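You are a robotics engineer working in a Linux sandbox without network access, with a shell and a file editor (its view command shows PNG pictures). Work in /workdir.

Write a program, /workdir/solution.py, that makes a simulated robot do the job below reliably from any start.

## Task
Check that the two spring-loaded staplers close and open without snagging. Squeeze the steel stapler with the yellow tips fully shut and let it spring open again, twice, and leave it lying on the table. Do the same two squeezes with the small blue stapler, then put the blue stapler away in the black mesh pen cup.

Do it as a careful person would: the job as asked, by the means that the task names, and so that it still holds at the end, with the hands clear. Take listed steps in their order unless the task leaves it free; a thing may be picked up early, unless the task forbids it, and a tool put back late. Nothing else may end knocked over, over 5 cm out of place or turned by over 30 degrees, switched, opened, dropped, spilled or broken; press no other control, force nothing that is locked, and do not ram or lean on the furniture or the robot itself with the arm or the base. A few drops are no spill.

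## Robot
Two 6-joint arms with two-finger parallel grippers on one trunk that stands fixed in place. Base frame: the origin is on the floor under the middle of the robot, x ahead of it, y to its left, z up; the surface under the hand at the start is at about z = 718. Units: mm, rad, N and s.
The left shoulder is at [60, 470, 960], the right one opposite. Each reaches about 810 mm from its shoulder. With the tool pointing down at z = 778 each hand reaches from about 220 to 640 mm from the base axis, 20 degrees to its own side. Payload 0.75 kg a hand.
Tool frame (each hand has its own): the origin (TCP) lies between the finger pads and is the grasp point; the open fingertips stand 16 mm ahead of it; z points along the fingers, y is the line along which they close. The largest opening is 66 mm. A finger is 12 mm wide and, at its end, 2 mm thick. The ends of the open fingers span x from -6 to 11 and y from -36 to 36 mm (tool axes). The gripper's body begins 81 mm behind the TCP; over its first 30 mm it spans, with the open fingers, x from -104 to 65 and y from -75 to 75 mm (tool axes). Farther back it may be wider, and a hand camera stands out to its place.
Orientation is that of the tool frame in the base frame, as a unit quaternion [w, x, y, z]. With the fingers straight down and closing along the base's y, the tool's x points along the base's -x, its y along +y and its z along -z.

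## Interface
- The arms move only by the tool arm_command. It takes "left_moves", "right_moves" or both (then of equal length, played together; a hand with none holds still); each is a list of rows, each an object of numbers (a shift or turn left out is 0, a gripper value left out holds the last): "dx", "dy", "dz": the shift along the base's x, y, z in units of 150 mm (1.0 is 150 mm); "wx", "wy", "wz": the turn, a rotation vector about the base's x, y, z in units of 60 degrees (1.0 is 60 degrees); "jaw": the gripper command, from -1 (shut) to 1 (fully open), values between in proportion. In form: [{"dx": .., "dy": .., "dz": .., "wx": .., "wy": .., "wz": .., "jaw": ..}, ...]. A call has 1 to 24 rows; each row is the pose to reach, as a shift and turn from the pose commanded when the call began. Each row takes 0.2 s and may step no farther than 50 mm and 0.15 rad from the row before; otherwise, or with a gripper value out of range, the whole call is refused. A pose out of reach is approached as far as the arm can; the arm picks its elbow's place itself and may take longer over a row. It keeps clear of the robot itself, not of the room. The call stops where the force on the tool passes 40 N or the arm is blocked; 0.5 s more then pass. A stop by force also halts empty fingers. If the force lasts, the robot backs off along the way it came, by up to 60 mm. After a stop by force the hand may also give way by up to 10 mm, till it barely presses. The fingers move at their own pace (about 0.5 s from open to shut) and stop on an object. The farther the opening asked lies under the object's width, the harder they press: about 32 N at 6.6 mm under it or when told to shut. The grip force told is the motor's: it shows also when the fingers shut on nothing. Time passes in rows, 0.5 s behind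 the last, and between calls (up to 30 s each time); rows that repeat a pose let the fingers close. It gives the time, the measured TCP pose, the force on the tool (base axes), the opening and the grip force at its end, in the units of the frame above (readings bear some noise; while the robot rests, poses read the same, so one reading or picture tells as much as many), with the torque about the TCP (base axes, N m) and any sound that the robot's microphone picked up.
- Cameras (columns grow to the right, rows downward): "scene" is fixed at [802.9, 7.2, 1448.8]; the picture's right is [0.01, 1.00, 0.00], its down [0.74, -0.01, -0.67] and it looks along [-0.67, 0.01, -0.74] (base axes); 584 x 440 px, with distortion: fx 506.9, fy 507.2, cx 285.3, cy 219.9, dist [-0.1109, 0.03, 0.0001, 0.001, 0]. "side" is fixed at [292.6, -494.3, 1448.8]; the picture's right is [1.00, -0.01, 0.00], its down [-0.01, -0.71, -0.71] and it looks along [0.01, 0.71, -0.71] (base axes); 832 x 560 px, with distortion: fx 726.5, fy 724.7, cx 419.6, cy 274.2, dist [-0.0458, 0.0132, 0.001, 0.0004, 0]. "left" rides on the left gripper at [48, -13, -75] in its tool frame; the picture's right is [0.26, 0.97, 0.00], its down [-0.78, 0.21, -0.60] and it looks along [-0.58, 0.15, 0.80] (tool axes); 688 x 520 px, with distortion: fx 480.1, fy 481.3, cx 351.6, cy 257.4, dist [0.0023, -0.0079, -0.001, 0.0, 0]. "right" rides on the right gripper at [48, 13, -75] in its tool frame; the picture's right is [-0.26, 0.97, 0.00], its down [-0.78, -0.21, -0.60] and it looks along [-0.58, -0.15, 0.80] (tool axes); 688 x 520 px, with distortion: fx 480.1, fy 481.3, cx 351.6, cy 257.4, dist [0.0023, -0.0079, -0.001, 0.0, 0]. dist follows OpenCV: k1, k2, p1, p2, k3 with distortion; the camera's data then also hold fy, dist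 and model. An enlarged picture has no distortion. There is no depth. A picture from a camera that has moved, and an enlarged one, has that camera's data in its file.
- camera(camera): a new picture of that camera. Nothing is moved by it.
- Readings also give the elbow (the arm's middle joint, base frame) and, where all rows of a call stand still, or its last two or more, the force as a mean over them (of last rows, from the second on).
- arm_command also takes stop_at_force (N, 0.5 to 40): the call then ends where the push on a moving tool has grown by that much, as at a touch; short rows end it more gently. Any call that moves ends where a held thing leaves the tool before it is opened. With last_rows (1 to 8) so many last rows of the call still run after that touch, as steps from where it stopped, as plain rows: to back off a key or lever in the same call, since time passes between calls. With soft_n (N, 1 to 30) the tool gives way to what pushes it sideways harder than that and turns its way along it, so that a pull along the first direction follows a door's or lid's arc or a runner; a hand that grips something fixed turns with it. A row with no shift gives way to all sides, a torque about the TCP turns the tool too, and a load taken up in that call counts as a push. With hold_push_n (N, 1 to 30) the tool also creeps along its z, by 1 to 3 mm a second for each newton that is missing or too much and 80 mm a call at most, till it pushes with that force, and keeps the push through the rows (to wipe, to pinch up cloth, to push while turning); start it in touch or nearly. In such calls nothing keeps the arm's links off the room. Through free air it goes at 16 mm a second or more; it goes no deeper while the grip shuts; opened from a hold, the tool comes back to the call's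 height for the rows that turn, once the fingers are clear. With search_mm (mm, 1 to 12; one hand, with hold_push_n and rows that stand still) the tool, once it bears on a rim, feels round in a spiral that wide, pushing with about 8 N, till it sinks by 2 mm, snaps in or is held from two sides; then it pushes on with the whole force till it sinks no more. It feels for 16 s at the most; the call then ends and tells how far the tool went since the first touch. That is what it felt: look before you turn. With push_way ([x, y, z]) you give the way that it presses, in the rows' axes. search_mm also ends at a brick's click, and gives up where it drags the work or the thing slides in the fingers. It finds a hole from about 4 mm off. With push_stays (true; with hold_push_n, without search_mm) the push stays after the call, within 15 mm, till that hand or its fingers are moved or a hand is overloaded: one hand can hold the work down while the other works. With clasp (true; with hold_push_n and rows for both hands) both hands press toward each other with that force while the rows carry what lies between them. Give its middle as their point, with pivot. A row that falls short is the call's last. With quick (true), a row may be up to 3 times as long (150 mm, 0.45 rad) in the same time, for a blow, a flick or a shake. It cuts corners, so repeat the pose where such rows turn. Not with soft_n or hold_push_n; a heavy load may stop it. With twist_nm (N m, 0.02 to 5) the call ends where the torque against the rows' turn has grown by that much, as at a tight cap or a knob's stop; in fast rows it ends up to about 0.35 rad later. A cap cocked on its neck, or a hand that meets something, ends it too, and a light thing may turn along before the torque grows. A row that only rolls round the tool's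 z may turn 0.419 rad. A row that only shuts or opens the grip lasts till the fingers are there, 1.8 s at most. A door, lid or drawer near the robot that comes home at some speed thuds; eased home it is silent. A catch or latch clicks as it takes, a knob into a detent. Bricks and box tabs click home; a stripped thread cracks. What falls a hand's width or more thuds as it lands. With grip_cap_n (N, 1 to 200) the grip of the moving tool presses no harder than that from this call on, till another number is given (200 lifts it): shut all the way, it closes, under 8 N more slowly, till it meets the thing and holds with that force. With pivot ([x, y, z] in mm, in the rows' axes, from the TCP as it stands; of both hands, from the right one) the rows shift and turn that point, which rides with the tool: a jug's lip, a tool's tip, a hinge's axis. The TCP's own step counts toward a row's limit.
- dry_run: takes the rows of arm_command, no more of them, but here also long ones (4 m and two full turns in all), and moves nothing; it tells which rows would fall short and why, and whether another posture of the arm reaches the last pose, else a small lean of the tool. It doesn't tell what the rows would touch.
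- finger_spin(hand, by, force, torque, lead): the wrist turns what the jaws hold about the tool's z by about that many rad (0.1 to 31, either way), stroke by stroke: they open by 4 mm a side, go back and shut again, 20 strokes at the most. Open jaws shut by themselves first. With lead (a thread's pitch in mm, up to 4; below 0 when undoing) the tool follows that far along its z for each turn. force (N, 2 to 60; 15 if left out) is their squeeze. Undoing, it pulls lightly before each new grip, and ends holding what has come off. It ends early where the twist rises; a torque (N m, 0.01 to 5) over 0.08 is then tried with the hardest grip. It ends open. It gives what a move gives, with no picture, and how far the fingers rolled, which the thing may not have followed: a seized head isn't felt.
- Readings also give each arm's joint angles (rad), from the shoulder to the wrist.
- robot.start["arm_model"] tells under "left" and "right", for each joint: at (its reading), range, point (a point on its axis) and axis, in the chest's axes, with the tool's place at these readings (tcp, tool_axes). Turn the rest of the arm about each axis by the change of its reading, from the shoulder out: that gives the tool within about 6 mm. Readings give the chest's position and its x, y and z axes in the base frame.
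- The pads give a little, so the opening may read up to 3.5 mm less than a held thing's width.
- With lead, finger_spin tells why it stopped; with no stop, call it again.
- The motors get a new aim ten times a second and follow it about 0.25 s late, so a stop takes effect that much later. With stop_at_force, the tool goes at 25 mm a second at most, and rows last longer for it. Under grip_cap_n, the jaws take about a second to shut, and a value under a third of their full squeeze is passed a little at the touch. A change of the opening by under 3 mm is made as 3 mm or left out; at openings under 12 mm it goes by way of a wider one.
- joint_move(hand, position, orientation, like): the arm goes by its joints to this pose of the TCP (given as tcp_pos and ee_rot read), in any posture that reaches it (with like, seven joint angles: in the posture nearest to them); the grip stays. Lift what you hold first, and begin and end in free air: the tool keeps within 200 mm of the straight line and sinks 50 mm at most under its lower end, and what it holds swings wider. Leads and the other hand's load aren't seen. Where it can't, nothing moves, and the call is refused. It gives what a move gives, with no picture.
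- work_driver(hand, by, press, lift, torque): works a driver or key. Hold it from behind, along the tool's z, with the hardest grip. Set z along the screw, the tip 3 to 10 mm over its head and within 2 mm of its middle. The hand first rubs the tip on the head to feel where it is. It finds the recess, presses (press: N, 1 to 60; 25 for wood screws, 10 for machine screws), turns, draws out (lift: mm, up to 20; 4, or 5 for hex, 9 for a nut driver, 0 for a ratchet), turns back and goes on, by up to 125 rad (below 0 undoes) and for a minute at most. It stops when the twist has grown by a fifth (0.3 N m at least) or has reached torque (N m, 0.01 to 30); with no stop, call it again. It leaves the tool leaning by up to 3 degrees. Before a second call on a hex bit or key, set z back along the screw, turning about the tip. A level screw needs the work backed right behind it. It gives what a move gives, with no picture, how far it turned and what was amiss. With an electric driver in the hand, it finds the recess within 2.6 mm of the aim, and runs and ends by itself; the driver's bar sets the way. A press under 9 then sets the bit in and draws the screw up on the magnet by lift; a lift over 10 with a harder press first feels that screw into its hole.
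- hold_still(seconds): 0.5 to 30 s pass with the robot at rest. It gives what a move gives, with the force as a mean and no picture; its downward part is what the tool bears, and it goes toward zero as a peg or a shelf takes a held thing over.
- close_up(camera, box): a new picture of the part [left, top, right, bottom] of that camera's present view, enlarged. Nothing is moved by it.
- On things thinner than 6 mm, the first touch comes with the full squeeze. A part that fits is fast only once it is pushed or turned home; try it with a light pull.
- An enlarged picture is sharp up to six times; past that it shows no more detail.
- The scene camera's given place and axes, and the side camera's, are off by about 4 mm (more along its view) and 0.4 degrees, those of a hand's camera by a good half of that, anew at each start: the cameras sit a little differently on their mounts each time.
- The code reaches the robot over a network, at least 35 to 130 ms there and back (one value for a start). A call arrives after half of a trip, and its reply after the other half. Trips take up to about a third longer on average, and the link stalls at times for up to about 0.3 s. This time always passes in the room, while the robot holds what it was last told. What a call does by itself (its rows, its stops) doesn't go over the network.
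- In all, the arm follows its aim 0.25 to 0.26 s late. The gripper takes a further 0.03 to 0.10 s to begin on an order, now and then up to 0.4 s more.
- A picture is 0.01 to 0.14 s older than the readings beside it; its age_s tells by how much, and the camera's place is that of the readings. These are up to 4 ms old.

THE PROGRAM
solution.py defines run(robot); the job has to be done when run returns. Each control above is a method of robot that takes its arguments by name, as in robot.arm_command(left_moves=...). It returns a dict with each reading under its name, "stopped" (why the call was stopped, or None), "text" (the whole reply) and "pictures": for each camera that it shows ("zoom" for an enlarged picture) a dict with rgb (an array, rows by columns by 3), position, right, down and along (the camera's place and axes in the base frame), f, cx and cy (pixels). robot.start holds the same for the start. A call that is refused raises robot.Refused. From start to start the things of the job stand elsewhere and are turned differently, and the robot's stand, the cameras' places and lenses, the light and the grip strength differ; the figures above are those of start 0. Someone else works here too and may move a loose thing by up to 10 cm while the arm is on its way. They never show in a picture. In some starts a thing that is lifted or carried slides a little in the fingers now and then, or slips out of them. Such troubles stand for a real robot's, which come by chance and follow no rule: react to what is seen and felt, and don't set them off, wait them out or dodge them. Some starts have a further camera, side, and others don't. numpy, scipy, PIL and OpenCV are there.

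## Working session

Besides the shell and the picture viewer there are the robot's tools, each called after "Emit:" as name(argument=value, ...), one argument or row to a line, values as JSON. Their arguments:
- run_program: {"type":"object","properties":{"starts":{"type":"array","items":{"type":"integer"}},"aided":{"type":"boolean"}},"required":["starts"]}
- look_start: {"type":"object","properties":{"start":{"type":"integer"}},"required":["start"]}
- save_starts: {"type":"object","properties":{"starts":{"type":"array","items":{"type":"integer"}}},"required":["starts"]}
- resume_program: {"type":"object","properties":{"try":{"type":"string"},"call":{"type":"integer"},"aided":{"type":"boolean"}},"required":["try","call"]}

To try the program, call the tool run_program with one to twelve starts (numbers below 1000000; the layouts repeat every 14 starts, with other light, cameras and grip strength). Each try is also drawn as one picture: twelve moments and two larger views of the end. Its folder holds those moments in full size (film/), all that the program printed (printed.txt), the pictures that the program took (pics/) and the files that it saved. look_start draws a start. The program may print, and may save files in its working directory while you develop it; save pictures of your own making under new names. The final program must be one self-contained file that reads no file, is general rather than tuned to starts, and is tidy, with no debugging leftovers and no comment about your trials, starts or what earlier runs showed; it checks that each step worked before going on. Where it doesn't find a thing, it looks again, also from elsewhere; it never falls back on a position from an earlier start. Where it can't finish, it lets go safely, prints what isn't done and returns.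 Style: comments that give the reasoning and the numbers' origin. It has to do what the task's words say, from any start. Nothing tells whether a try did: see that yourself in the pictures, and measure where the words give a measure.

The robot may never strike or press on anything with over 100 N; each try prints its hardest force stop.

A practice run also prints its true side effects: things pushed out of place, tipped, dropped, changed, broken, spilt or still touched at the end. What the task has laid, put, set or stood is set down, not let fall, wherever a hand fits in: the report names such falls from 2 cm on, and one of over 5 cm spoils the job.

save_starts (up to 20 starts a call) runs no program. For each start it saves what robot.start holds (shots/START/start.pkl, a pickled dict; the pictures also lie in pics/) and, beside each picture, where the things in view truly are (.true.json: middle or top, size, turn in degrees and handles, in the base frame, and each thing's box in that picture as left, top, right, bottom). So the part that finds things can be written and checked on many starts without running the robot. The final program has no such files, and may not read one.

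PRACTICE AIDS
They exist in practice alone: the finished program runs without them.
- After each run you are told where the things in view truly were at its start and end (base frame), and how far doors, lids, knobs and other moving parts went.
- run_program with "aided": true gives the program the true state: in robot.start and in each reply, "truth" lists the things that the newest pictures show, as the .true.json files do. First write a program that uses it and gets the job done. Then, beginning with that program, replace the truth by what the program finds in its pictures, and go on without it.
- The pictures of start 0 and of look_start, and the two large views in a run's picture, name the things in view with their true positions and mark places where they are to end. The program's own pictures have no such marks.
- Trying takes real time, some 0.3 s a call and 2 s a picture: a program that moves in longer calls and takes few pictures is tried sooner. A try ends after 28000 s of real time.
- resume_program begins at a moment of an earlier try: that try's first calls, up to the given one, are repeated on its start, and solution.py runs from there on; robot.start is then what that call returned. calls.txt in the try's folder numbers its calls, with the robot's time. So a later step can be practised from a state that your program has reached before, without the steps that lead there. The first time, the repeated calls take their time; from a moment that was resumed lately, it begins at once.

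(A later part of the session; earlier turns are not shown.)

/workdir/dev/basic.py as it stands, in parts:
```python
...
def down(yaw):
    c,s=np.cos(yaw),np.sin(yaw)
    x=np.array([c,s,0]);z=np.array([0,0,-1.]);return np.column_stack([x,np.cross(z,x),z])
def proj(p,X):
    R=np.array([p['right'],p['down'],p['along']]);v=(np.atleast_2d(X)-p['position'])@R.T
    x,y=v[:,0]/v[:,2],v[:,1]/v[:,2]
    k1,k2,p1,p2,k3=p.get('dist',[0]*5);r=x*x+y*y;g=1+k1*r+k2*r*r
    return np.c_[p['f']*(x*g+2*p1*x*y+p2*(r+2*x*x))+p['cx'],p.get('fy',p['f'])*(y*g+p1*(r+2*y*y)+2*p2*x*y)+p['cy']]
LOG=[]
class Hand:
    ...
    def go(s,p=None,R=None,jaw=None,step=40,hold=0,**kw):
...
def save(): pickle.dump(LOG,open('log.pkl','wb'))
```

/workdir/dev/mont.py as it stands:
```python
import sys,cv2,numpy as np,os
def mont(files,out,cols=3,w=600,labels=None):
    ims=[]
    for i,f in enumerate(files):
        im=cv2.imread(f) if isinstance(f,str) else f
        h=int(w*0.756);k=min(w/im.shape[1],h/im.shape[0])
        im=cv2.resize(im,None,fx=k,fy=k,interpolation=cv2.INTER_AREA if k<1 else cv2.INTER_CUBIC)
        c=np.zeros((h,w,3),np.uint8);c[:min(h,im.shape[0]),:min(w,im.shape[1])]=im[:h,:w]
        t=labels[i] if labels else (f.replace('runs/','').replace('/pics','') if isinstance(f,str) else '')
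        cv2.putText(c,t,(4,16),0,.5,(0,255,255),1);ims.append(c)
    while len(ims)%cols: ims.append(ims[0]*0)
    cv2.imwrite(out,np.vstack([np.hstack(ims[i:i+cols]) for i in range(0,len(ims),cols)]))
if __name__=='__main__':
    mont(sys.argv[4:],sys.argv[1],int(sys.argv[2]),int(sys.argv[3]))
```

Emit:
run_program(
  starts=[0],
  aided=true,
)

```text
start 0: the program ran to its end; ended at 16 s after 22 calls; force stops 0; side effects: none; picture: runs/005_start0/film.png
truly, at the start (base frame, mm): steel stapler arm middle [370.0, 119.0, 743.0], turned to -0.0 degrees (shut 0.0, open 13.0); small blue stapler arm middle [346.0, -30.0, 739.0], turned to -0.0 degrees (shut 0.0, open 13.0); small blue stapler middle [346.0, -30.0, 728.0], turned -55.0 degrees; black mesh pen cup middle [460.0, -48.0, 766.0], turned -163.0 degrees; steel stapler middle [371.0, 120.0, 728.0], turned -84.0 degrees; white fluted cup middle [466.0, 240.0, 755.0], turned -85.0 degrees; tiny off-white bottle cap middle [515.0, 114.0, 763.0], turned -85.0 degrees; small purple bottle cap middle [451.0, -183.0, 784.0], turned -85.0 degrees; tiny off-white bottle middle [515.0, 114.0, 742.0], turned -85.0 degrees; small purple bottle middle [451.0, -183.0, 753.0], turned -85.0 degrees
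truly, at the end (base frame, mm): steel stapler arm middle [370.0, 119.0, 743.0], turned to -0.0 degrees (shut 0.0, open 13.0); small blue stapler arm middle [470.0, -48.0, 743.0], turned to -0.0 degrees (shut 0.0, open 13.0); small blue stapler middle [470.0, -48.0, 732.0], turned -77.0 degrees; black mesh pen cup middle [463.0, -49.0, 766.0], turned -164.0 degrees; small purple bottle cap middle [451.0, -183.0, 784.0], turned -85.0 degrees; small purple bottle middle [451.0, -183.0, 753.0], turned -85.0 degrees; tiny off-white bottle cap middle [515.0, 114.0, 763.0], turned -85.0 degrees; tiny off-white bottle middle [515.0, 114.0, 742.0], turned -85.0 degrees; steel stapler middle [371.0, 120.0, 728.0], turned -84.0 degrees; white fluted cup middle [466.0, 240.0, 755.0], turned -85.0 degrees; small pink-lidded box lid middle [750.0, -86.0, 758.0], turned -113.0 degrees; small pink-lidded box middle [750.0, -86.0, 739.0], turned -113.0 degrees; kettle base middle [581.0, -332.0, 732.0], turned -85.0 degrees
truly, parts that move: steel stapler arm turns from 0 (shut) to 13 (open) degrees: -0 at the start, -0 to -0 on the way, -0 at the end; small blue stapler arm turns from 0 (shut) to 13 (open) degrees: -0 at the start, -0 to -0 on the way, -0 at the end
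left t 1.6 cmd [ 330.  330. 1030.] err [ 2.  -1.6 -1. ] rot [-0.   0.7  0. ] F [13.7 -7.7  5.8] w 66.0 0.1 None []
right t 3.6 cmd [346. -30. 878.] err [-6.  -4.3  1.1] rot [-1.1 -0.2  0.6] F [-11.7 -16.4   0.4] w 43.0 0.1 None []
right t 4.9 cmd [346. -30. 778.] err [-2.8 -1.2  5.8] rot [-0.4 -0.7  0.3] F [1.8 3.3 3.8] w 43.0 0.1 None []
right t 5.8 cmd [346. -30. 742.] err [-2.7 -2.4  5.8] rot [-0.5 -0.7  0.3] F [1.4 4.  5.6] w 43.0 0.0 None []
right t 7.7 cmd [346. -30. 742.] err [-2.2 -2.4  4.3] rot [-0.4 -0.8 -0. ] F [2.6 5.2 4.9] w 19.5 32.2 None []
[{'centre': [343.0, -32.0, 728.0], 'yaw': -58.0, 'tilt': 0, 'foot_top_z': [718.0, 739.0]}]
right t 9.2 cmd [346. -30. 878.] err [ -4.5  -6.6 -22.1] rot [-2.6  0.5 -0.2] F [-1.8 -1.7 -8.3] w 19.5 32.4 None []
[{'centre': [341.0, -37.0, 838.0], 'yaw': -59.0, 'tilt': 2, 'foot_top_z': [827.0, 850.0]}]
right t 10.4 cmd [460. -48. 876.] err [-4.7 -2.6 -1.5] rot [-0.8 -0.6 -0.3] F [-21.6 -22.7  -3.7] w 18.0 32.1 None []
[{'centre': [454.0, -50.0, 857.0], 'yaw': -57.0, 'tilt': 2, 'foot_top_z': [846.0, 868.0]}]
right t 12.1 cmd [466. -46. 821.] err [-3.  -1.5  2.5] rot [-0.7 -0.8 -0.3] F [-2.8 -1.5  4.4] w 18.0 31.7 None []
[{'centre': [461.0, -46.0, 806.0], 'yaw': -57.0, 'tilt': 2, 'foot_top_z': [795.0, 817.0]}]
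right t 14.3 cmd [466. -46. 821.] err [-3.1 -1.9 -1.1] rot [-0.7 -0.7 -0.3] F [15.8 16.2  0.7] w 30.0 0.0 None []
[{'centre': [470.0, -48.0, 732.0], 'yaw': -77.0, 'tilt': 0, 'foot_top_z': [722.0, 743.0]}]
h: 30.0
right_grasp_force: 0.0
right_joint angles: [0.815, 1.023, 0.0, 0.702, -0.017, 1.419, 1.78]
right_elbow: [257.0, -260.8, 1065.0]
right joints allow a turn about the tool's z of: [1.222, -4.712]
chest position: [-0.1, -0.1, 960.1]
chest axes: [[1.0, 0.0, 0.0], [0.0, 1.0, 0.0], [0.0, 0.0, 1.0]]
right t 15.7 cmd [460. -48. 966.] err [ -0.7  -2.5 -36.9] rot [-1.  -0.1 -0.2] F [-12.  -15.2  -2.1] w 30.0 0.0 None []
[{'centre': [470.0, -48.0, 732.0], 'yaw': -77.0, 'tilt': 0, 'foot_top_z': [722.0, 743.0]}]
```

```bash
cd /workdir && python3 dev/mont.py dev/m2.png 4 420 $(ls runs/005_start0/pics/*.png | tail -12)
```

```text
(no output)
```

View /workdir/dev/m2.png

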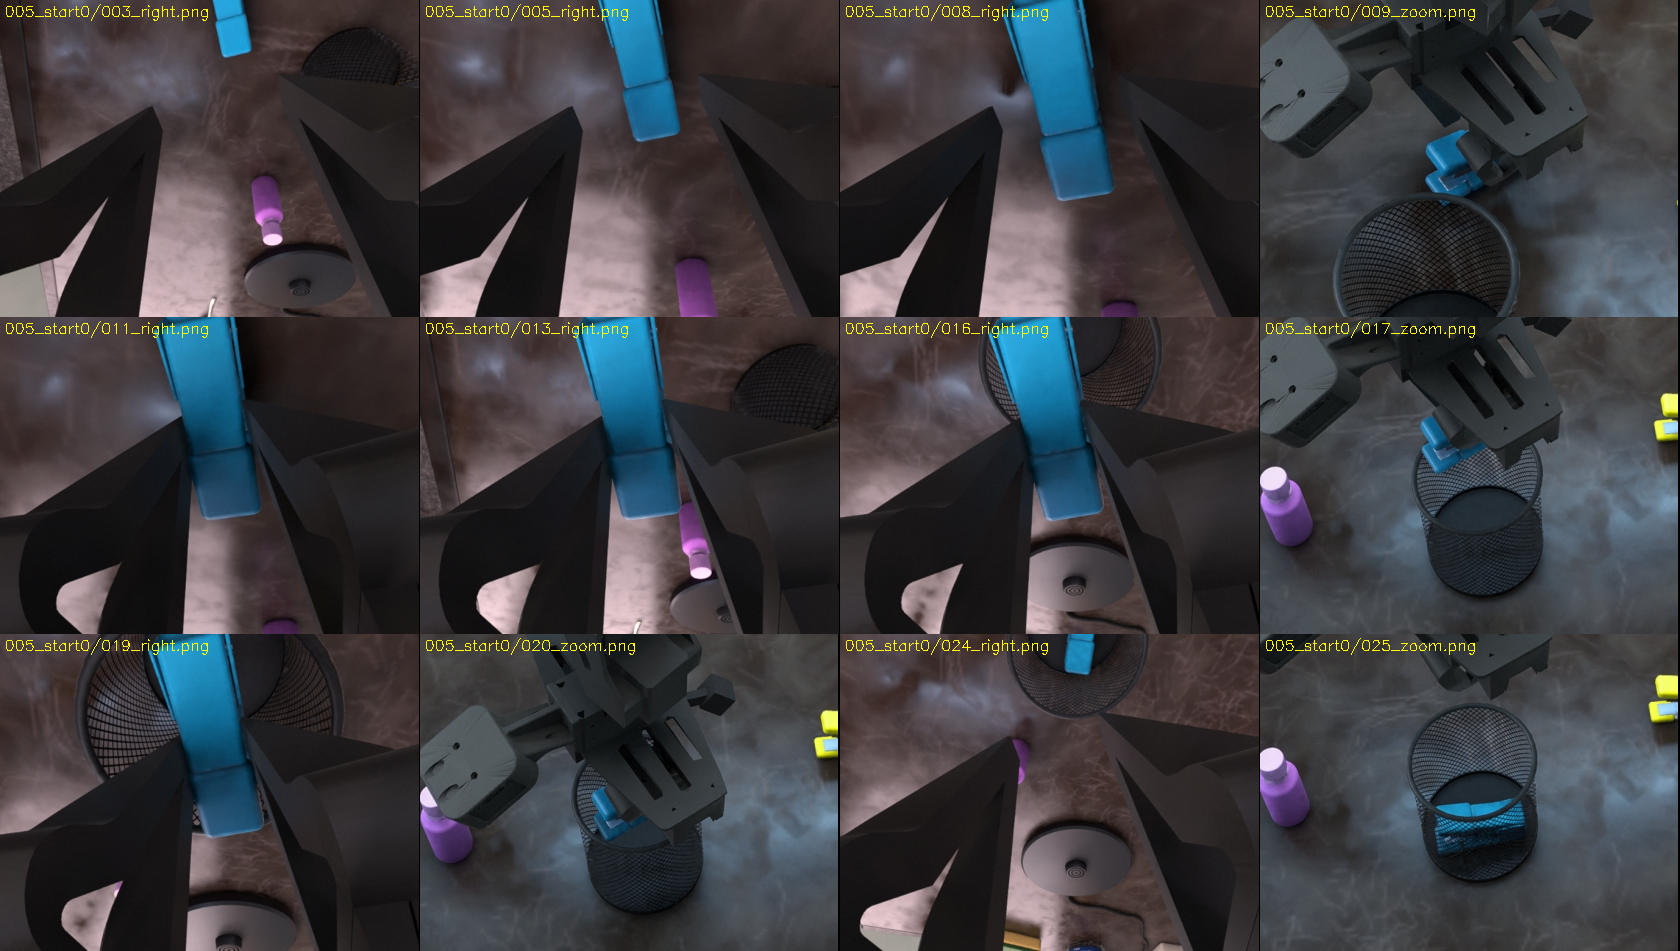

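```bash
cd /workdir && cat > /tmp/e.py <<'E'
import sys;sys.path.insert(0,'dev')
from basic import *
import json
from scipy.optimize import least_squares
np.set_printoptions(precision=1,suppress=True,linewidth=150)
a=np.linspace(0,2*np.pi,60)
for s in range(20):
    S=pickle.load(open(f'shots/{s}/start.pkl','rb'));o=''
    for c in ['left','right','scene']:
        p=dict(S['pictures'][c]);T=json.load(open(f'shots/{s}/pics/000_{c}.true.json'))['things']
        H,W=p['rgb'].shape[:2];obs=[]
        for t in T:
            if t['name'].endswith(('bottle cap','pen cup')):
                b=t['box']
                if b[0]<2 or b[1]<2 or b[2]>W-2 or b[3]>H-2: continue
                r=t['size'][0]/2
                X=np.vstack([np.c_[t['centre'][0]+r*np.cos(a),t['centre'][1]+r*np.sin(a),a*0+z] for z in t['foot_top_z']])
                obs.append((X,np.array(b)))
        if not obs: o+=f' | {c} -';continue
        R0=np.array([p['right'],p['down'],p['along']])
        def res(w):
            q=dict(p);q['right'],q['down'],q['along']=R0@Rot.from_rotvec(np.radians(w)).as_matrix().T
            r=[w/10]
            for X,b in obs:
                u=proj(q,X);r.append(np.r_[u.min(0),u.max(0)]-b)
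            return np.concatenate(r)
        f=least_squares(res,np.zeros(3));o+=f' | {c} n{len(obs)} {f.x} {np.abs(f.fun).max():.1f}'
    print(s,o)
E
python3 /tmp/e.py
```

```text
Traceback (most recent call last):
  File "/tmp/e.py", line 14, in <module>
    b=t['box']
      ~^^^^^^^
KeyError: 'box'
```

```bash
cd /workdir && sed -i "s/b=t\['box'\]/b=t.get('box',[0]*4)/" /tmp/e.py; python3 /tmp/e.py
```

```text
0  | left n1 [-0.1 -0.8 -2.4] 0.2 | right n2 [-2.3  0.  -0.1] 1.1 | scene n3 [-0.   0.   0.6] 1.3
1  | left n2 [-1.8  1.2 -3.1] 57.1 | right n1 [-0.1  0.8 -0.9] 0.5 | scene n2 [ 0.2 -0.2  0.6] 0.8
2  | left n2 [ 2.8 -2.7 -5.5] 34.6 | right n2 [3.  0.2 8.2] 23.2 | scene n3 [ 0.3 -0.1  0.1] 1.6
3  | left n1 [-1.5  2.7 -0.9] 0.3 | right n2 [-1.1  0.5  0.6] 12.0 | scene n2 [-0.1  0.1  0.5] 1.7
4  | left n2 [  3.2  -1.8 -16.1] 22.2 | right n2 [ 3.  -1.6  5.7] 28.5 | scene n3 [-0.2 -0.1  0.2] 1.3
5  | left n2 [ 11.1  -1.5 -13.2] 43.3 | right n2 [2.3 1.7 3.9] 23.6 | scene n3 [ 0.1  0.1 -0.1] 1.0
6  | left n2 [-0.7  0.6 -0.8] 0.7 | right n1 [-2.9  0.2  0.4] 0.3 | scene n2 [-0.3 -0.1 -0.8] 1.1
7  | left n2 [ 0.6  0.1 -1.8] 2.2 | right n2 [-7.1 -3.5 16.9] 37.2 | scene n3 [-0.1 -0.2 -0. ] 0.8
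8  | left n1 [-0.2 -2.2  1.1] 1.0 | right n2 [-3.   0.  -0.9] 2.6 | scene n2 [-0.8  1.1  2. ] 1.7
9  | left n1 [1.6 1.4 2.9] 0.3 | right n2 [-1.   0.4 -1.5] 1.0 | scene n3 [-0.1 -0.1  0.1] 1.4
10  | left n1 [ 1.9 -1.2 -0. ] 0.2 | right n1 [1.  0.2 0.9] 0.1 | scene n2 [-0.2  0.2 -0.4] 0.5
11  | left n2 [-0.1 -1.2  0.2] 5.2 | right n2 [ 2.9 -2.3 -7.1] 22.5 | scene n3 [-0.1 -0.7  0. ] 1.0
12  | left n2 [-11.   -3.9  16.9] 47.2 | right n2 [-2.7  1.1  2.5] 4.8 | scene n3 [ 0.   0.2 -0.1] 1.2
13  | left n1 [ 0.7 -0.9  0.1] 0.3 | right n2 [ 0.6  2.2 -1.4] 1.1 | scene n3 [ 0.1  0.  -0.4] 1.0
14  | left n2 [-10.7  -1.1  13.5] 72.1 | right n2 [-2.2 -0.3 -0. ] 2.6 | scene n3 [-0.1 -0.1  0. ] 1.0
15  | left n1 [ 16.1  -4.6 -18.9] 11.3 | right n2 [-1.   0.2  0.8] 1.2 | scene n2 [ 0.1 -1.  -0.4] 0.8
16  | left n1 [ 2.7 -2.3 -2.6] 0.3 | right n1 [ 5.7  1.3 -2.5] 0.6 | scene n3 [-0.   0.1 -0.1] 1.8
17  | left n2 [-20.1   6.3  13.7] 77.8 | right n2 [-0.9  0.2  0.9] 9.8 | scene n3 [-0.1  0.2 -0.2] 1.2
18  | left n2 [-2.4  3.7 -4.2] 1.1 | right n2 [ 4.7 -1.3  0.5] 1.4 | scene n3 [ 0.4 -0.1 -0.1] 1.0
19  | left n1 [ 2.8 -0.2  1.4] 0.3 | right n2 [ 3.3  1.6 -0.4] 5.0 | scene n3 [ 0.1 -0.3 -0. ] 1.4
```

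```bash
cd /workdir && cat >> dev/basic.py <<'E'
def Rz(a): c,s=np.cos(a),np.sin(a);return np.array([[c,-s,0],[s,c,0],[0,0,1.]])
def Ry(a): c,s=np.cos(a),np.sin(a);return np.array([[c,0,s],[0,1.,0],[-s,0,c]])
A_,B_,AL=305.84,300.,0.1958
def sh(n): return np.array([60,470 if n=='left' else -470,960.])
def ik(n,p,R):
    W=p-199.8*R[:,2]-sh(n);q0=np.arctan2(W[1],W[0]);D=np.linalg.norm(W);g=np.arctan2(np.hypot(*W[:2]),W[2])
    u=g-np.arccos((A_**2+D*D-B_**2)/2/A_/D);v=g+np.arccos((B_**2+D*D-A_**2)/2/B_/D)
    M=(Rz(q0)@Ry(v)).T@R
    return np.array([q0,u-AL,v-u+AL,np.arctan2(M[1,2],M[0,2]),np.arccos(M[2,2]),np.arctan2(M[2,1],-M[2,0])])
def fk(n,q,jac=False):
    R0=Rz(q[0]);R1=R0@Ry(q[1]);R2=R1@Ry(q[2]);E=sh(n)+R1@[59.5,0,300];W=E+300*R2[:,2]
    R3=R2@Rz(q[3]);R=R3@Ry(q[4])@Rz(q[5]);p=W+199.8*R[:,2]
    if not jac: return p,R
    ax=np.array([R0[:,2],R0[:,1],R0[:,1],R2[:,2],R3[:,1],R[:,2]]);o=np.array([sh(n),sh(n),E,W,W,W])
    return np.vstack([np.cross(ax,p-o).T/1000,ax.T])
def getq(n,d):
    s=-1 if n=='left' else 1
    return np.delete(d[n+'_joint angles'],2)*[s,1,1,s,1,s]
E
cat dev/basic.py > solution.py; cat >> solution.py <<'E'
def run(robot):
    import io,contextlib
    L=Hand(robot,'left');R=Hand(robot,'right')
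    with contextlib.redirect_stdout(io.StringIO()):
        L.go([330,330,1030])
        seq=[([346,-100,950],40),([346,-100,850],40),([346,-100,950],40),([346,-100,850],10),([346,-100,950],10),([346,-100,955],10),([346,-100,950],10),([346,-100,945],10),([346,-100,935],10),([346,-100,900],20),
          ([349,-96,900],10),([355,-88,900],10),([373,-64,900],10),([370,-68,900],10),([364,-76,900],10),([346,-100,900],10),([350,-103,900],10),([358,-109,900],10),([354,-106,900],10),([346,-100,900],10)]
        for p,st in seq:
            d=R.go(p,down(np.pi),step=st);LOG.append(('m%d'%st,R.cp,R.cR,d))
            for t in (.5,2.):
                d=robot.hold_still(seconds=t);LOG.append(('  h',R.cp,R.cR,d))
    save()
E
cat > /tmp/id.py <<'E'
import sys;sys.path.insert(0,'dev')
from basic import *
np.set_printoptions(formatter={'float':lambda x:'%6.1f'%x},linewidth=200)
n='right'
for tag,p,R,d in pickle.load(open(sys.argv[1]+'/log.pkl','rb')):
    q=getq(n,d);tau=fk(n,q,True).T@np.r_[d[n+'_ft_force'],d[n+'_torque']]
    print(tag,p.astype(int),np.array(d[n+'_tcp_pos'])-p,'dq',((q-ik(n,p,R))*1000).round().astype(int),'tau',tau[:5]*10)
E
```

```text
(no output)
```

Emit:
run_program(
  starts=[0],
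  aided=true,
)

```text
start 0: the program ran to its end; ended at 98 s after 61 calls; force stops 0; side effects: none; picture: runs/006_start0/film.png
truly, at the start (base frame, mm): steel stapler arm middle [370.0, 119.0, 743.0], turned to -0.0 degrees (shut 0.0, open 13.0); small blue stapler arm middle [346.0, -30.0, 739.0], turned to -0.0 degrees (shut 0.0, open 13.0); small blue stapler middle [346.0, -30.0, 728.0], turned -55.0 degrees; black mesh pen cup middle [460.0, -48.0, 766.0], turned -163.0 degrees; steel stapler middle [371.0, 120.0, 728.0], turned -84.0 degrees; white fluted cup middle [466.0, 240.0, 755.0], turned -85.0 degrees; tiny off-white bottle cap middle [515.0, 114.0, 763.0], turned -85.0 degrees; small purple bottle cap middle [451.0, -183.0, 784.0], turned -85.0 degrees; tiny off-white bottle middle [515.0, 114.0, 742.0], turned -85.0 degrees; small purple bottle middle [451.0, -183.0, 753.0], turned -85.0 degrees
truly, at the end (base frame, mm): steel stapler arm middle [370.0, 119.0, 743.0], turned to -0.0 degrees (shut 0.0, open 13.0); small blue stapler arm middle [346.0, -30.0, 739.0], turned to -0.0 degrees (shut 0.0, open 13.0); small blue stapler middle [346.0, -30.0, 728.0], turned -55.0 degrees; black mesh pen cup middle [460.0, -48.0, 766.0], turned -163.0 degrees; small purple bottle cap middle [451.0, -183.0, 784.0], turned -85.0 degrees; small purple bottle middle [451.0, -183.0, 753.0], turned -85.0 degrees; steel stapler middle [371.0, 120.0, 728.0], turned -84.0 degrees; tiny off-white bottle cap middle [515.0, 114.0, 763.0], turned -85.0 degrees; tiny off-white bottle middle [515.0, 114.0, 742.0], turned -85.0 degrees; white fluted cup middle [466.0, 240.0, 755.0], turned -85.0 degrees; kettle base middle [581.0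, -332.0, 732.0], turned -85.0 degrees; small pink-lidded box lid middle [750.0, -86.0, 758.0], turned -113.0 degrees; small pink-lidded box middle [750.0, -86.0, 739.0], turned -113.0 degrees
truly, parts that move: steel stapler arm turns from 0 (shut) to 13 (open) degrees: -0 at the start, -0 to -0 on the way, -0 at the end; small blue stapler arm turns from 0 (shut) to 13 (open) degrees: -0 at the start, -0 to -0 on the way, -0 at the end
```

```bash
cd /workdir && python3 /tmp/id.py runs/006_start0
```

```text
m40 [ 346 -100  950] [  -3.6   -0.9    4.8] dq [  5 -19  14   0  -3   5] tau [   4.6  -15.9   -3.3    3.1    8.1]
  h [ 346 -100  950] [  -3.1   -0.7    3.5] dq [  3 -17  14   0  -6   5] tau [   3.4  -11.9   -1.3    2.7    7.9]
  h [ 346 -100  950] [  -3.1   -0.7    3.5] dq [  3 -17  14   0  -6   5] tau [  -1.0   -8.5    1.5    0.4    8.5]
m40 [ 346 -100  850] [  -1.3   -1.0    6.7] dq [  2 -23  16   0  -4   2] tau [   1.7  -32.4  -31.4    1.5   -6.7]
  h [ 346 -100  850] [  -1.5   -1.4    5.9] dq [  0 -22  17   0  -7   2] tau [   3.0  -30.0  -27.5    1.7   -4.5]
  h [ 346 -100  850] [  -1.5   -1.4    5.9] dq [  0 -22  17   0  -7   2] tau [   4.4  -29.1  -27.9    2.7   -5.3]
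m40 [ 346 -100  950] [  -2.9   -3.0  -17.0] dq [  2  19  28   0 -18   2] tau [  -0.4   32.7   24.4    0.8    0.4]
  h [ 346 -100  950] [  -3.1   -3.0  -16.5] dq [  2  19  25   0 -15   2] tau [   1.2   38.2   27.3    1.2   -0.8]
  h [ 346 -100  950] [  -3.1   -3.0  -16.5] dq [  2  19  25   0 -15   2] tau [   3.5   36.1   24.3    2.5   -2.1]
m10 [ 346 -100  850] [  -1.4   -1.0    6.7] dq [  0 -23  16   0  -4   2] tau [  -1.2  -28.6  -25.1    1.0   -3.1]
  h [ 346 -100  850] [  -1.2   -0.9    5.8] dq [  0 -20  16   0  -6   2] tau [  -1.1  -30.5  -25.9    0.3   -3.0]
  h [ 346 -100  850] [  -1.2   -0.9    5.8] dq [  0 -20  16   0  -6   2] tau [   1.3  -22.9  -18.9    1.2   -1.0]
m10 [ 346 -100  950] [  -3.0   -3.2  -16.1] dq [  2  19  25   0 -13   2] tau [   5.5   36.3   25.8    3.3   -0.6]
  h [ 346 -100  950] [  -3.0   -3.2  -15.8] dq [  2  19  23   0 -11   2] tau [  -0.4   41.3   25.9    1.0   -3.6]
  h [ 346 -100  950] [  -3.0   -3.2  -15.8] dq [  2  19  23   0 -11   2] tau [   0.1   36.6   24.7    0.8   -2.0]
m10 [ 346 -100  955] [  -3.0   -3.0  -16.9] dq [  2  20  25   0 -14   2] tau [   4.3   38.2   25.2    2.5   -2.2]
  h [ 346 -100  955] [  -2.9   -3.0  -16.4] dq [  2  20  24   0 -12   2] tau [  -0.5   36.5   25.6    0.4   -1.4]
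  h [ 346 -100  955] [  -2.9   -3.0  -16.4] dq [  2  20  24   0 -12   2] tau [   1.5   36.3   21.2    1.1   -4.6]
m10 [ 346 -100  950] [  -2.2   -2.1  -11.5] dq [ 2 16 13  0 -3  2] tau [   3.7    3.1  -31.1    2.2  -22.5]
  h [ 346 -100  950] [  -2.1   -2.1  -11.5] dq [ 2 16 13  0 -3  2] tau [   1.7    4.5  -28.5    1.6  -20.9]
  h [ 346 -100  950] [  -2.1   -2.1  -11.5] dq [ 2 16 13  0 -3  2] tau [  -2.9    8.2  -30.1   -0.6  -24.4]
m10 [ 346 -100  945] [  -1.4   -1.0   -8.3] dq [ 2 13  9  0 -3  2] tau [   3.2   -8.4  -49.1    1.9  -31.1]
  h [ 346 -100  945] [  -1.4   -0.9   -8.4] dq [ 2 13  9  0 -3  2] tau [  -0.9   -9.8  -50.5    0.7  -31.1]
  h [ 346 -100  945] [  -1.4   -1.0   -8.4] dq [ 2 13  9  0 -3  2] tau [  -0.3  -15.6  -54.5    0.4  -31.5]
m10 [ 346 -100  935] [  -1.6   -0.9   -4.5] dq [ 2  4  8  0 -2  2] tau [   4.2  -14.4  -43.8    2.8  -23.9]
  h [ 346 -100  935] [  -1.6   -0.9   -4.7] dq [ 2  4  8  0 -4  2] tau [   2.9  -15.8  -47.4    2.0  -25.7]
  h [ 346 -100  935] [  -1.6   -0.9   -4.7] dq [ 2  4  8  0 -4  2] tau [   1.3  -17.7  -49.2    1.5  -26.2]
m20 [ 346 -100  900] [  -1.1   -0.8    7.4] dq [  0 -22   9   0   0   2] tau [  -3.1  -22.6  -22.6   -0.5   -3.7]
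  h [ 346 -100  900] [  -1.0   -0.8    7.0] dq [  0 -22   9   0  -2   2] tau [  -2.9  -23.3  -23.5   -0.9   -3.9]
  h [ 346 -100  900] [  -1.1   -0.8    7.0] dq [  0 -22   9   0  -2   2] tau [   0.7  -25.9  -24.4    1.2   -3.3]
m10 [349 -96 900] [  -2.9   -3.4    1.8] dq [  0 -20  27   0 -13   2] tau [  -3.4   18.4   59.8   -0.5   33.8]
  h [349 -96 900] [  -2.6   -2.9    1.6] dq [  0 -18  26   0 -13   2] tau [  -0.1   19.7   61.8    0.0   34.0]
  h [349 -96 900] [  -2.6   -2.9    1.6] dq [  0 -18  26   0 -13   2] tau [  -3.3   22.4   62.9   -0.6   33.9]
m10 [355 -88 900] [  -3.1   -3.8    1.0] dq [  0 -22  33   0 -16   0] tau [  -0.9   20.2   59.4    0.1   32.9]
  h [355 -88 900] [  -2.6   -3.3    1.6] dq [  0 -20  27   0 -12   0] tau [  -0.3   21.2   63.4    0.7   35.6]
  h [355 -88 900] [  -2.6   -3.3    1.6] dq [  0 -20  27   0 -12   0] tau [  -3.2   19.8   59.1   -0.7   32.8]
m10 [373 -64 900] [  -3.0   -4.6    0.6] dq [ -1 -25  41   0 -22  -1] tau [  -1.8   20.5   59.6   -0.2   36.7]
  h [373 -64 900] [  -2.0   -3.6    0.7] dq [ -1 -20  32   0 -19  -1] tau [  -4.5   21.2   61.8   -1.0   38.2]
  h [373 -64 900] [  -2.0   -3.6    0.7] dq [ -1 -20  32   0 -19  -1] tau [  -5.0   22.8   65.4   -1.3   40.7]
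m10 [370 -68 900] [  -1.2   -2.1   -3.7] dq [-1 -1 15  0 -8 -1] tau [  -1.1  -21.3  -43.2    0.1  -22.6]
  h [370 -68 900] [  -1.3   -2.2   -3.9] dq [ -1  -1  15   0 -10  -1] tau [  -2.8  -22.0  -40.9   -0.1  -20.2]
  h [370 -68 900] [  -1.3   -2.2   -3.9] dq [ -1  -1  15   0 -10  -1] tau [  -0.2  -21.0  -41.9    0.1  -21.6]
m10 [364 -76 900] [  -2.1   -3.5  -13.9] dq [-1 20 14  0 -5 -1] tau [  -1.2   -8.4  -61.3    0.3  -42.3]
  h [364 -76 900] [  -2.2   -3.6  -13.8] dq [-1 18 16  0 -7 -1] tau [  -1.1   -5.6  -60.6    0.5  -43.0]
  h [364 -76 900] [  -2.2   -3.7  -13.8] dq [-1 18 16  0 -7 -1] tau [  -2.2  -10.2  -60.3   -0.0  -40.2]
m10 [ 346 -100  900] [  -2.7   -2.6  -11.8] dq [ 0 17 13  0 -5  2] tau [  -0.1   -6.8  -57.9    1.0  -37.0]
  h [ 346 -100  900] [  -3.1   -3.1  -12.0] dq [ 0 15 16  0 -7  2] tau [  -4.1   -5.5  -58.1   -0.7  -37.6]
  h [ 346 -100  900] [  -3.1   -3.1  -12.0] dq [ 0 15 16  0 -7  2] tau [  -4.4   -5.4  -57.7   -0.8  -37.4]
m10 [ 350 -103  900] [  -3.9   -2.7  -11.9] dq [ 2 15 17  0 -7  4] tau [  -2.4    2.1  -35.6   -0.4  -26.5]
  h [ 350 -103  900] [  -3.8   -2.8  -11.9] dq [ 2 15 17  0 -7  4] tau [   6.7    3.3  -35.1    3.6  -26.7]
  h [ 350 -103  900] [  -3.8   -2.8  -11.9] dq [ 2 15 17  0 -7  4] tau [   1.7    7.2  -33.2    1.8  -27.2]
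m10 [ 358 -109  900] [  -4.9   -2.4  -11.8] dq [ 4 14 19  0 -8  4] tau [  -0.2   12.4  -23.6    0.7  -22.6]
  h [ 358 -109  900] [  -4.8   -2.5  -11.8] dq [ 4 14 19  0 -8  4] tau [   1.7    6.3  -27.0    1.1  -22.5]
  h [ 358 -109  900] [  -4.8   -2.5  -11.8] dq [ 4 14 19  0 -8  4] tau [   4.9   12.4  -22.7    2.6  -21.7]
m10 [ 354 -106  900] [  -1.5   -4.7  -11.7] dq [-3 15 17  0 -8 -4] tau [  -2.8    6.6  -27.6   -1.0  -23.0]
  h [ 354 -106  900] [  -2.0   -4.3  -11.7] dq [-1 15 17  0 -8 -3] tau [  -4.4    9.7  -23.6   -1.9  -21.6]
  h [ 354 -106  900] [  -2.0   -4.3  -11.7] dq [-1 15 17  0 -8 -3] tau [  -5.4   11.1  -24.7   -1.9  -22.7]
m10 [ 346 -100  900] [  -1.5   -4.4  -11.7] dq [-4 15 16  0 -7 -4] tau [  -5.3    4.3  -40.2   -1.6  -30.8]
  h [ 346 -100  900] [  -1.7   -4.3  -11.7] dq [-2 15 16  0 -7 -4] tau [  -3.2   -0.6  -43.8   -0.8  -31.0]
  h [ 346 -100  900] [  -1.7   -4.3  -11.7] dq [-2 15 16  0 -7 -4] tau [  -5.3    5.5  -43.0   -1.4  -33.2]
```

```bash
cd /workdir && mkdir -p src && cat > src/10_head.py <<'E'
"""Work two staplers twice each, then put the blue one in the mesh pen cup."""
import itertools

import cv2
import numpy as np
from scipy import ndimage
from scipy.optimize import least_squares
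from scipy.spatial.transform import Rotation

UP = np.array([0.0, 0.0, 1.0])


class Trouble(Exception):
    """A step did not work; the text says what was seen or felt."""


def unit(v):
    return np.asarray(v, float) / np.linalg.norm(v)


def turn(vector):
    return cv2.Rodrigues(np.asarray(vector, float))[0]


def turn_vector(matrix):
    return Rotation.from_matrix(matrix).as_rotvec()


def about_x(angle):
    return turn([angle, 0, 0])


def about_y(angle):
    return turn([0, angle, 0])


def about_z(angle):
    return turn([0, 0, angle])


def pointing_down(heading):
    """Tool axes with the fingers straight down and tool x along the heading."""
    return about_z(heading) @ np.diag([1.0, -1.0, -1.0])


E
cat > src/20_arm.py <<'E'
# --------------------------------------------------------------------------
# The arms
# --------------------------------------------------------------------------

# Link lengths and joint ranges, from the robot's arm model. The six angles
# used here all turn the right-handed way and are zero with the arm upright.
UPPER_ARM = np.array([59.5, 0.0, 300.0])
FOREARM = 300.0
WRIST_TO_TCP = 199.8
JOINT_LOW = np.array([-3.05, -1.81, 0.2, -3.05, 0.0, -3.05])
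JOINT_HIGH = np.array([3.05, 1.22, 3.1, 3.05, 2.19, 3.05])
# Servo stiffness (N mm / rad): joint deflection measured under a known push.
STIFFNESS = np.array([43e3, 265e3, 227e3, 10e3, 37e3, 10e3])
# How far the aim of a joint has to lie from where it is to stop (rad), when
# it turns up and down: friction plus sag. These measured means are only the
# first guess; every free move corrects them.
LEAD_UP = np.array([0.002, 0.020, -0.011, 0.002, 0.012, 0.003])
LEAD_DOWN = np.array([-0.002, -0.019, -0.025, -0.002, 0.003, -0.003])
FULL_OPENING = 66.0
TIP = np.array([2.5, 0.0, 16.0])  # middle of the fingertips, in tool axes


class Arm:
    """One arm, steered joint by joint so that friction can be allowed for."""

    def __init__(self, robot, name):
        self.robot, self.name = robot, name
        self.side = 1 if name == "left" else -1
        start = robot.start
        self.shoulder = (np.array(start["chest position"])
                         + start["arm_model"][name]["point"][1])
        self.read(start)
        self.aim = self.pos, self.rot
        self.opening = self.width
        self.lead = np.array([LEAD_DOWN, LEAD_UP])
        self.rising = np.zeros(6, int)

    def read(self, reply):
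        name = self.name
        w, x, y, z = reply[name + "_ee_rot"]
        self.pos = np.array(reply[name + "_tcp_pos"], float)
        self.rot = Rotation.from_quat([x, y, z, w]).as_matrix()
        self.force = np.array(reply.get(name + "_mean force",
                                        reply[name + "_ft_force"]))
        self.width = reply[name + "_gripper_width"]
        self.joints = self.solve(self.pos, self.rot)

    @property
    def tip(self):
        return self.pos + self.rot @ TIP

    def chain(self, q):
        """TCP, tool axes, and a point on and the way of each joint's axis."""
        waist = about_z(q[0])
        upper = waist @ about_y(q[1])
        fore = upper @ about_y(q[2]) @ about_z(q[3])
        tool = fore @ about_y(q[4]) @ about_z(q[5])
        elbow = self.shoulder + upper @ UPPER_ARM
        wrist = elbow + FOREARM * fore[:, 2]
        points = np.array([self.shoulder] * 2 + [elbow] + [wrist] * 3)
        axes = np.array([UP, waist[:, 1], waist[:, 1],
                         fore[:, 2], fore[:, 1], tool[:, 2]])
        return wrist + WRIST_TO_TCP * tool[:, 2], tool, points, axes

    def stretch(self, pos, rot):
        """Shoulder to wrist; the arm is straight at 606 mm."""
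        return np.linalg.norm(pos - WRIST_TO_TCP * rot[:, 2] - self.shoulder)

    def solve(self, pos, rot):
        """Joint angles for a pose, elbow up and wrist bent down."""
        wrist = pos - WRIST_TO_TCP * rot[:, 2] - self.shoulder
        a, b, c = np.linalg.norm(UPPER_ARM), FOREARM, np.linalg.norm(wrist)
        slope = np.arccos(wrist[2] / c)
        upper = slope - np.arccos(min(1, (a * a + c * c - b * b) / (2 * a * c)))
        upper -= np.arctan2(UPPER_ARM[0], UPPER_ARM[2])
        fore = slope + np.arccos(min(1, (b * b + c * c - a * a) / (2 * b * c)))
        waist = np.arctan2(wrist[1], wrist[0])
        m = (about_z(waist) @ about_y(fore)).T @ rot
        return np.array([waist, upper, fore - upper,
                         np.arctan2(m[1, 2], m[0, 2]),
                         np.arccos(np.clip(m[2, 2], -1, 1)),
                         np.arctan2(m[2, 1], -m[2, 0])])

    def reaches(self, pos, rot, stretch=590.0):
        """Whether a pose keeps off the joints' ends and the singular postures
        (straight elbow, straight wrist), with room for the friction lead."""
        if self.stretch(pos, rot) > stretch:
            return False
        q = self.solve(pos, rot)
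        return bool(np.all(q > JOINT_LOW + 0.1) and np.all(q < JOINT_HIGH - 0.1)
                    and q[4] > 0.25 and abs(q[3]) < 2.2)

    def yielding(self, force):
        """How far the joints' aims must lead for the fingertips to exert a force."""
        _, _, points, axes = self.chain(self.joints)
        return np.cross(axes, self.tip - points) @ force / STIFFNESS

    def send(self, aims, rest=1, **options):
        """Play TCP aims as rows. Returns why the arm stopped, or None."""
        poses, (pos, rot) = [], self.aim
        for next_pos, next_rot in aims:
            # Split what is longer than a row may be (50 mm, 0.15 rad).
            swing = turn_vector(next_rot @ rot.T)
            n = 1 + int(max(np.linalg.norm(next_pos - pos) / 48,
                            np.linalg.norm(swing) / 0.145))
            poses += [(pos + (next_pos - pos) * k / n, turn(swing * k / n) @ rot)
                      for k in range(1, n + 1)]
            pos, rot = next_pos, next_rot
        poses += [(pos, rot)] * rest
        # 20 rows turn by under half a turn, so rotation vectors never wrap.
        for first in range(0, len(poses), 20):
            part, rows = poses[first:first + 20], []
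            for pos, rot in part:
                values = np.r_[(pos - self.aim[0]) / 150,
                               turn_vector(rot @ self.aim[1].T) / np.radians(60),
                               np.clip(2 * self.opening / FULL_OPENING - 1, -1, 1)]
                rows.append(dict(zip(("dx", "dy", "dz", "wx", "wy", "wz", "jaw"),
                                     values.tolist())))
            reply = self.robot.arm_command(**{self.name + "_moves": rows}, **options)
            self.read(reply)
            self.aim = part[-1]
            self.reply = reply  #DBG
            dbg_reply(self, reply)  #DBG
            if reply["stopped"] or "as far as the arm can" in reply["text"]:
                self.aim = self.pos, self.rot
                return reply["stopped"] or "out of reach"
        return None

    def follow(self, path, learn=True, **options):
        """Run through joint postures, each aim led by its joint's friction."""
        aims, last, index = [], self.joints.copy(), np.arange(6)
        moved = np.zeros(6, bool)
        for q in path:
            # Under 1.5 mrad a change is the rounding of the readings.
            going = np.abs(q - last) > 0.0015
            self.rising[going] = (q > last)[going]
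            last[going] = q[going]
            moved |= going
            aim = q + self.lead[self.rising, index]
            aims.append(self.chain(aim)[:2])
        stopped = self.send(aims, rest=2, **options)
        if learn and not stopped:
            lead = np.clip(aim - self.joints, -0.06, 0.06)
            self.lead[self.rising[moved], index[moved]] = lead[moved]
        return stopped

    def line(self, pos, rot, step=25.0, **options):
        """Move the TCP straight, by about step mm a row."""
        swing = turn_vector(rot @ self.rot.T)
        n = 1 + int(max(np.linalg.norm(pos - self.pos) / step,
                        np.linalg.norm(swing) / 0.1))
        return self.follow([self.solve(self.pos + (pos - self.pos) * k / n,
                                       turn(swing * k / n) @ self.rot)
                            for k in range(1, n + 1)], **options)

    def swing(self, pos, rot):
        goal = self.solve(pos, rot)
        n = 1 + int(max(np.abs(goal - self.joints).max() / 0.12, np.linalg.norm(pos-self.pos)/35))
        return self.follow(np.linspace(self.joints, goal, n + 1)[1:])

    def set_jaws(self, opening):
        """Four rows and the pause behind them cover the jaws' lag and travel."""
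        self.opening = opening
        return self.send([], rest=4)


E
cat > dev/dbg.py <<'E'
import pickle
np.set_printoptions(precision=1,suppress=True,linewidth=160)
LOG=[]
def dbg_reply(arm,reply):
    odd=[l for l in reply['text'].split('\n') if not l.startswith(('left_','right_','chest','clock','left joints','right joints','stops so far'))]
    if odd: print('   !!',reply['clock'],arm.name,odd,arm.force,round(arm.stretch(arm.pos,arm.rot)))
def dbg_save(): pickle.dump(LOG,open('log.pkl','wb'))
E
cat > /tmp/t1.py <<'E'
def run(robot):
    rng=np.random.default_rng(1)
    L=Arm(robot,'left');R=Arm(robot,'right')
    L.swing(np.array([330,380,1030.]),pointing_down(np.pi))
    for box in ([100,200,420,440],[260,200,580,440]):
        d=robot.close_up(camera='scene',box=box);LOG.append((None,d))
    k=0
    cam=np.array([48,13,-75.]);view=unit([-.45,-.12,.9])
    while k<26:
        yaw=rng.uniform(-np.pi,np.pi);tilt=np.r_[rng.normal(0,.35,2),0]
        rot=turn(tilt)@pointing_down(yaw)@about_y(.3)
        tgt=np.array([rng.uniform(350,520),rng.uniform(-150,80),720])
        pos=tgt-rot@view*rng.uniform(250,380)-rot@cam
        if not R.reaches(pos,rot) or pos[2]<900 or pos[0]<280 or rot[2,2]>-.7: continue
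        R.swing(pos,rot);e1=R.pos-pos
        R.line(pos,rot)
        print(k,round(R.stretch(pos,rot)),e1,R.pos-pos,np.degrees(turn_vector(R.rot@rot.T)),R.force,(R.lead[:,1:5]*1000).round().astype(int).tolist())
        LOG.append(((R.pos,R.rot,R.joints,R.rising.copy()),robot.camera(camera='right')));k+=1
    dbg_save()
E
cat src/10_head.py src/20_arm.py dev/dbg.py /tmp/t1.py > solution.py
```

```text
(no output)
```

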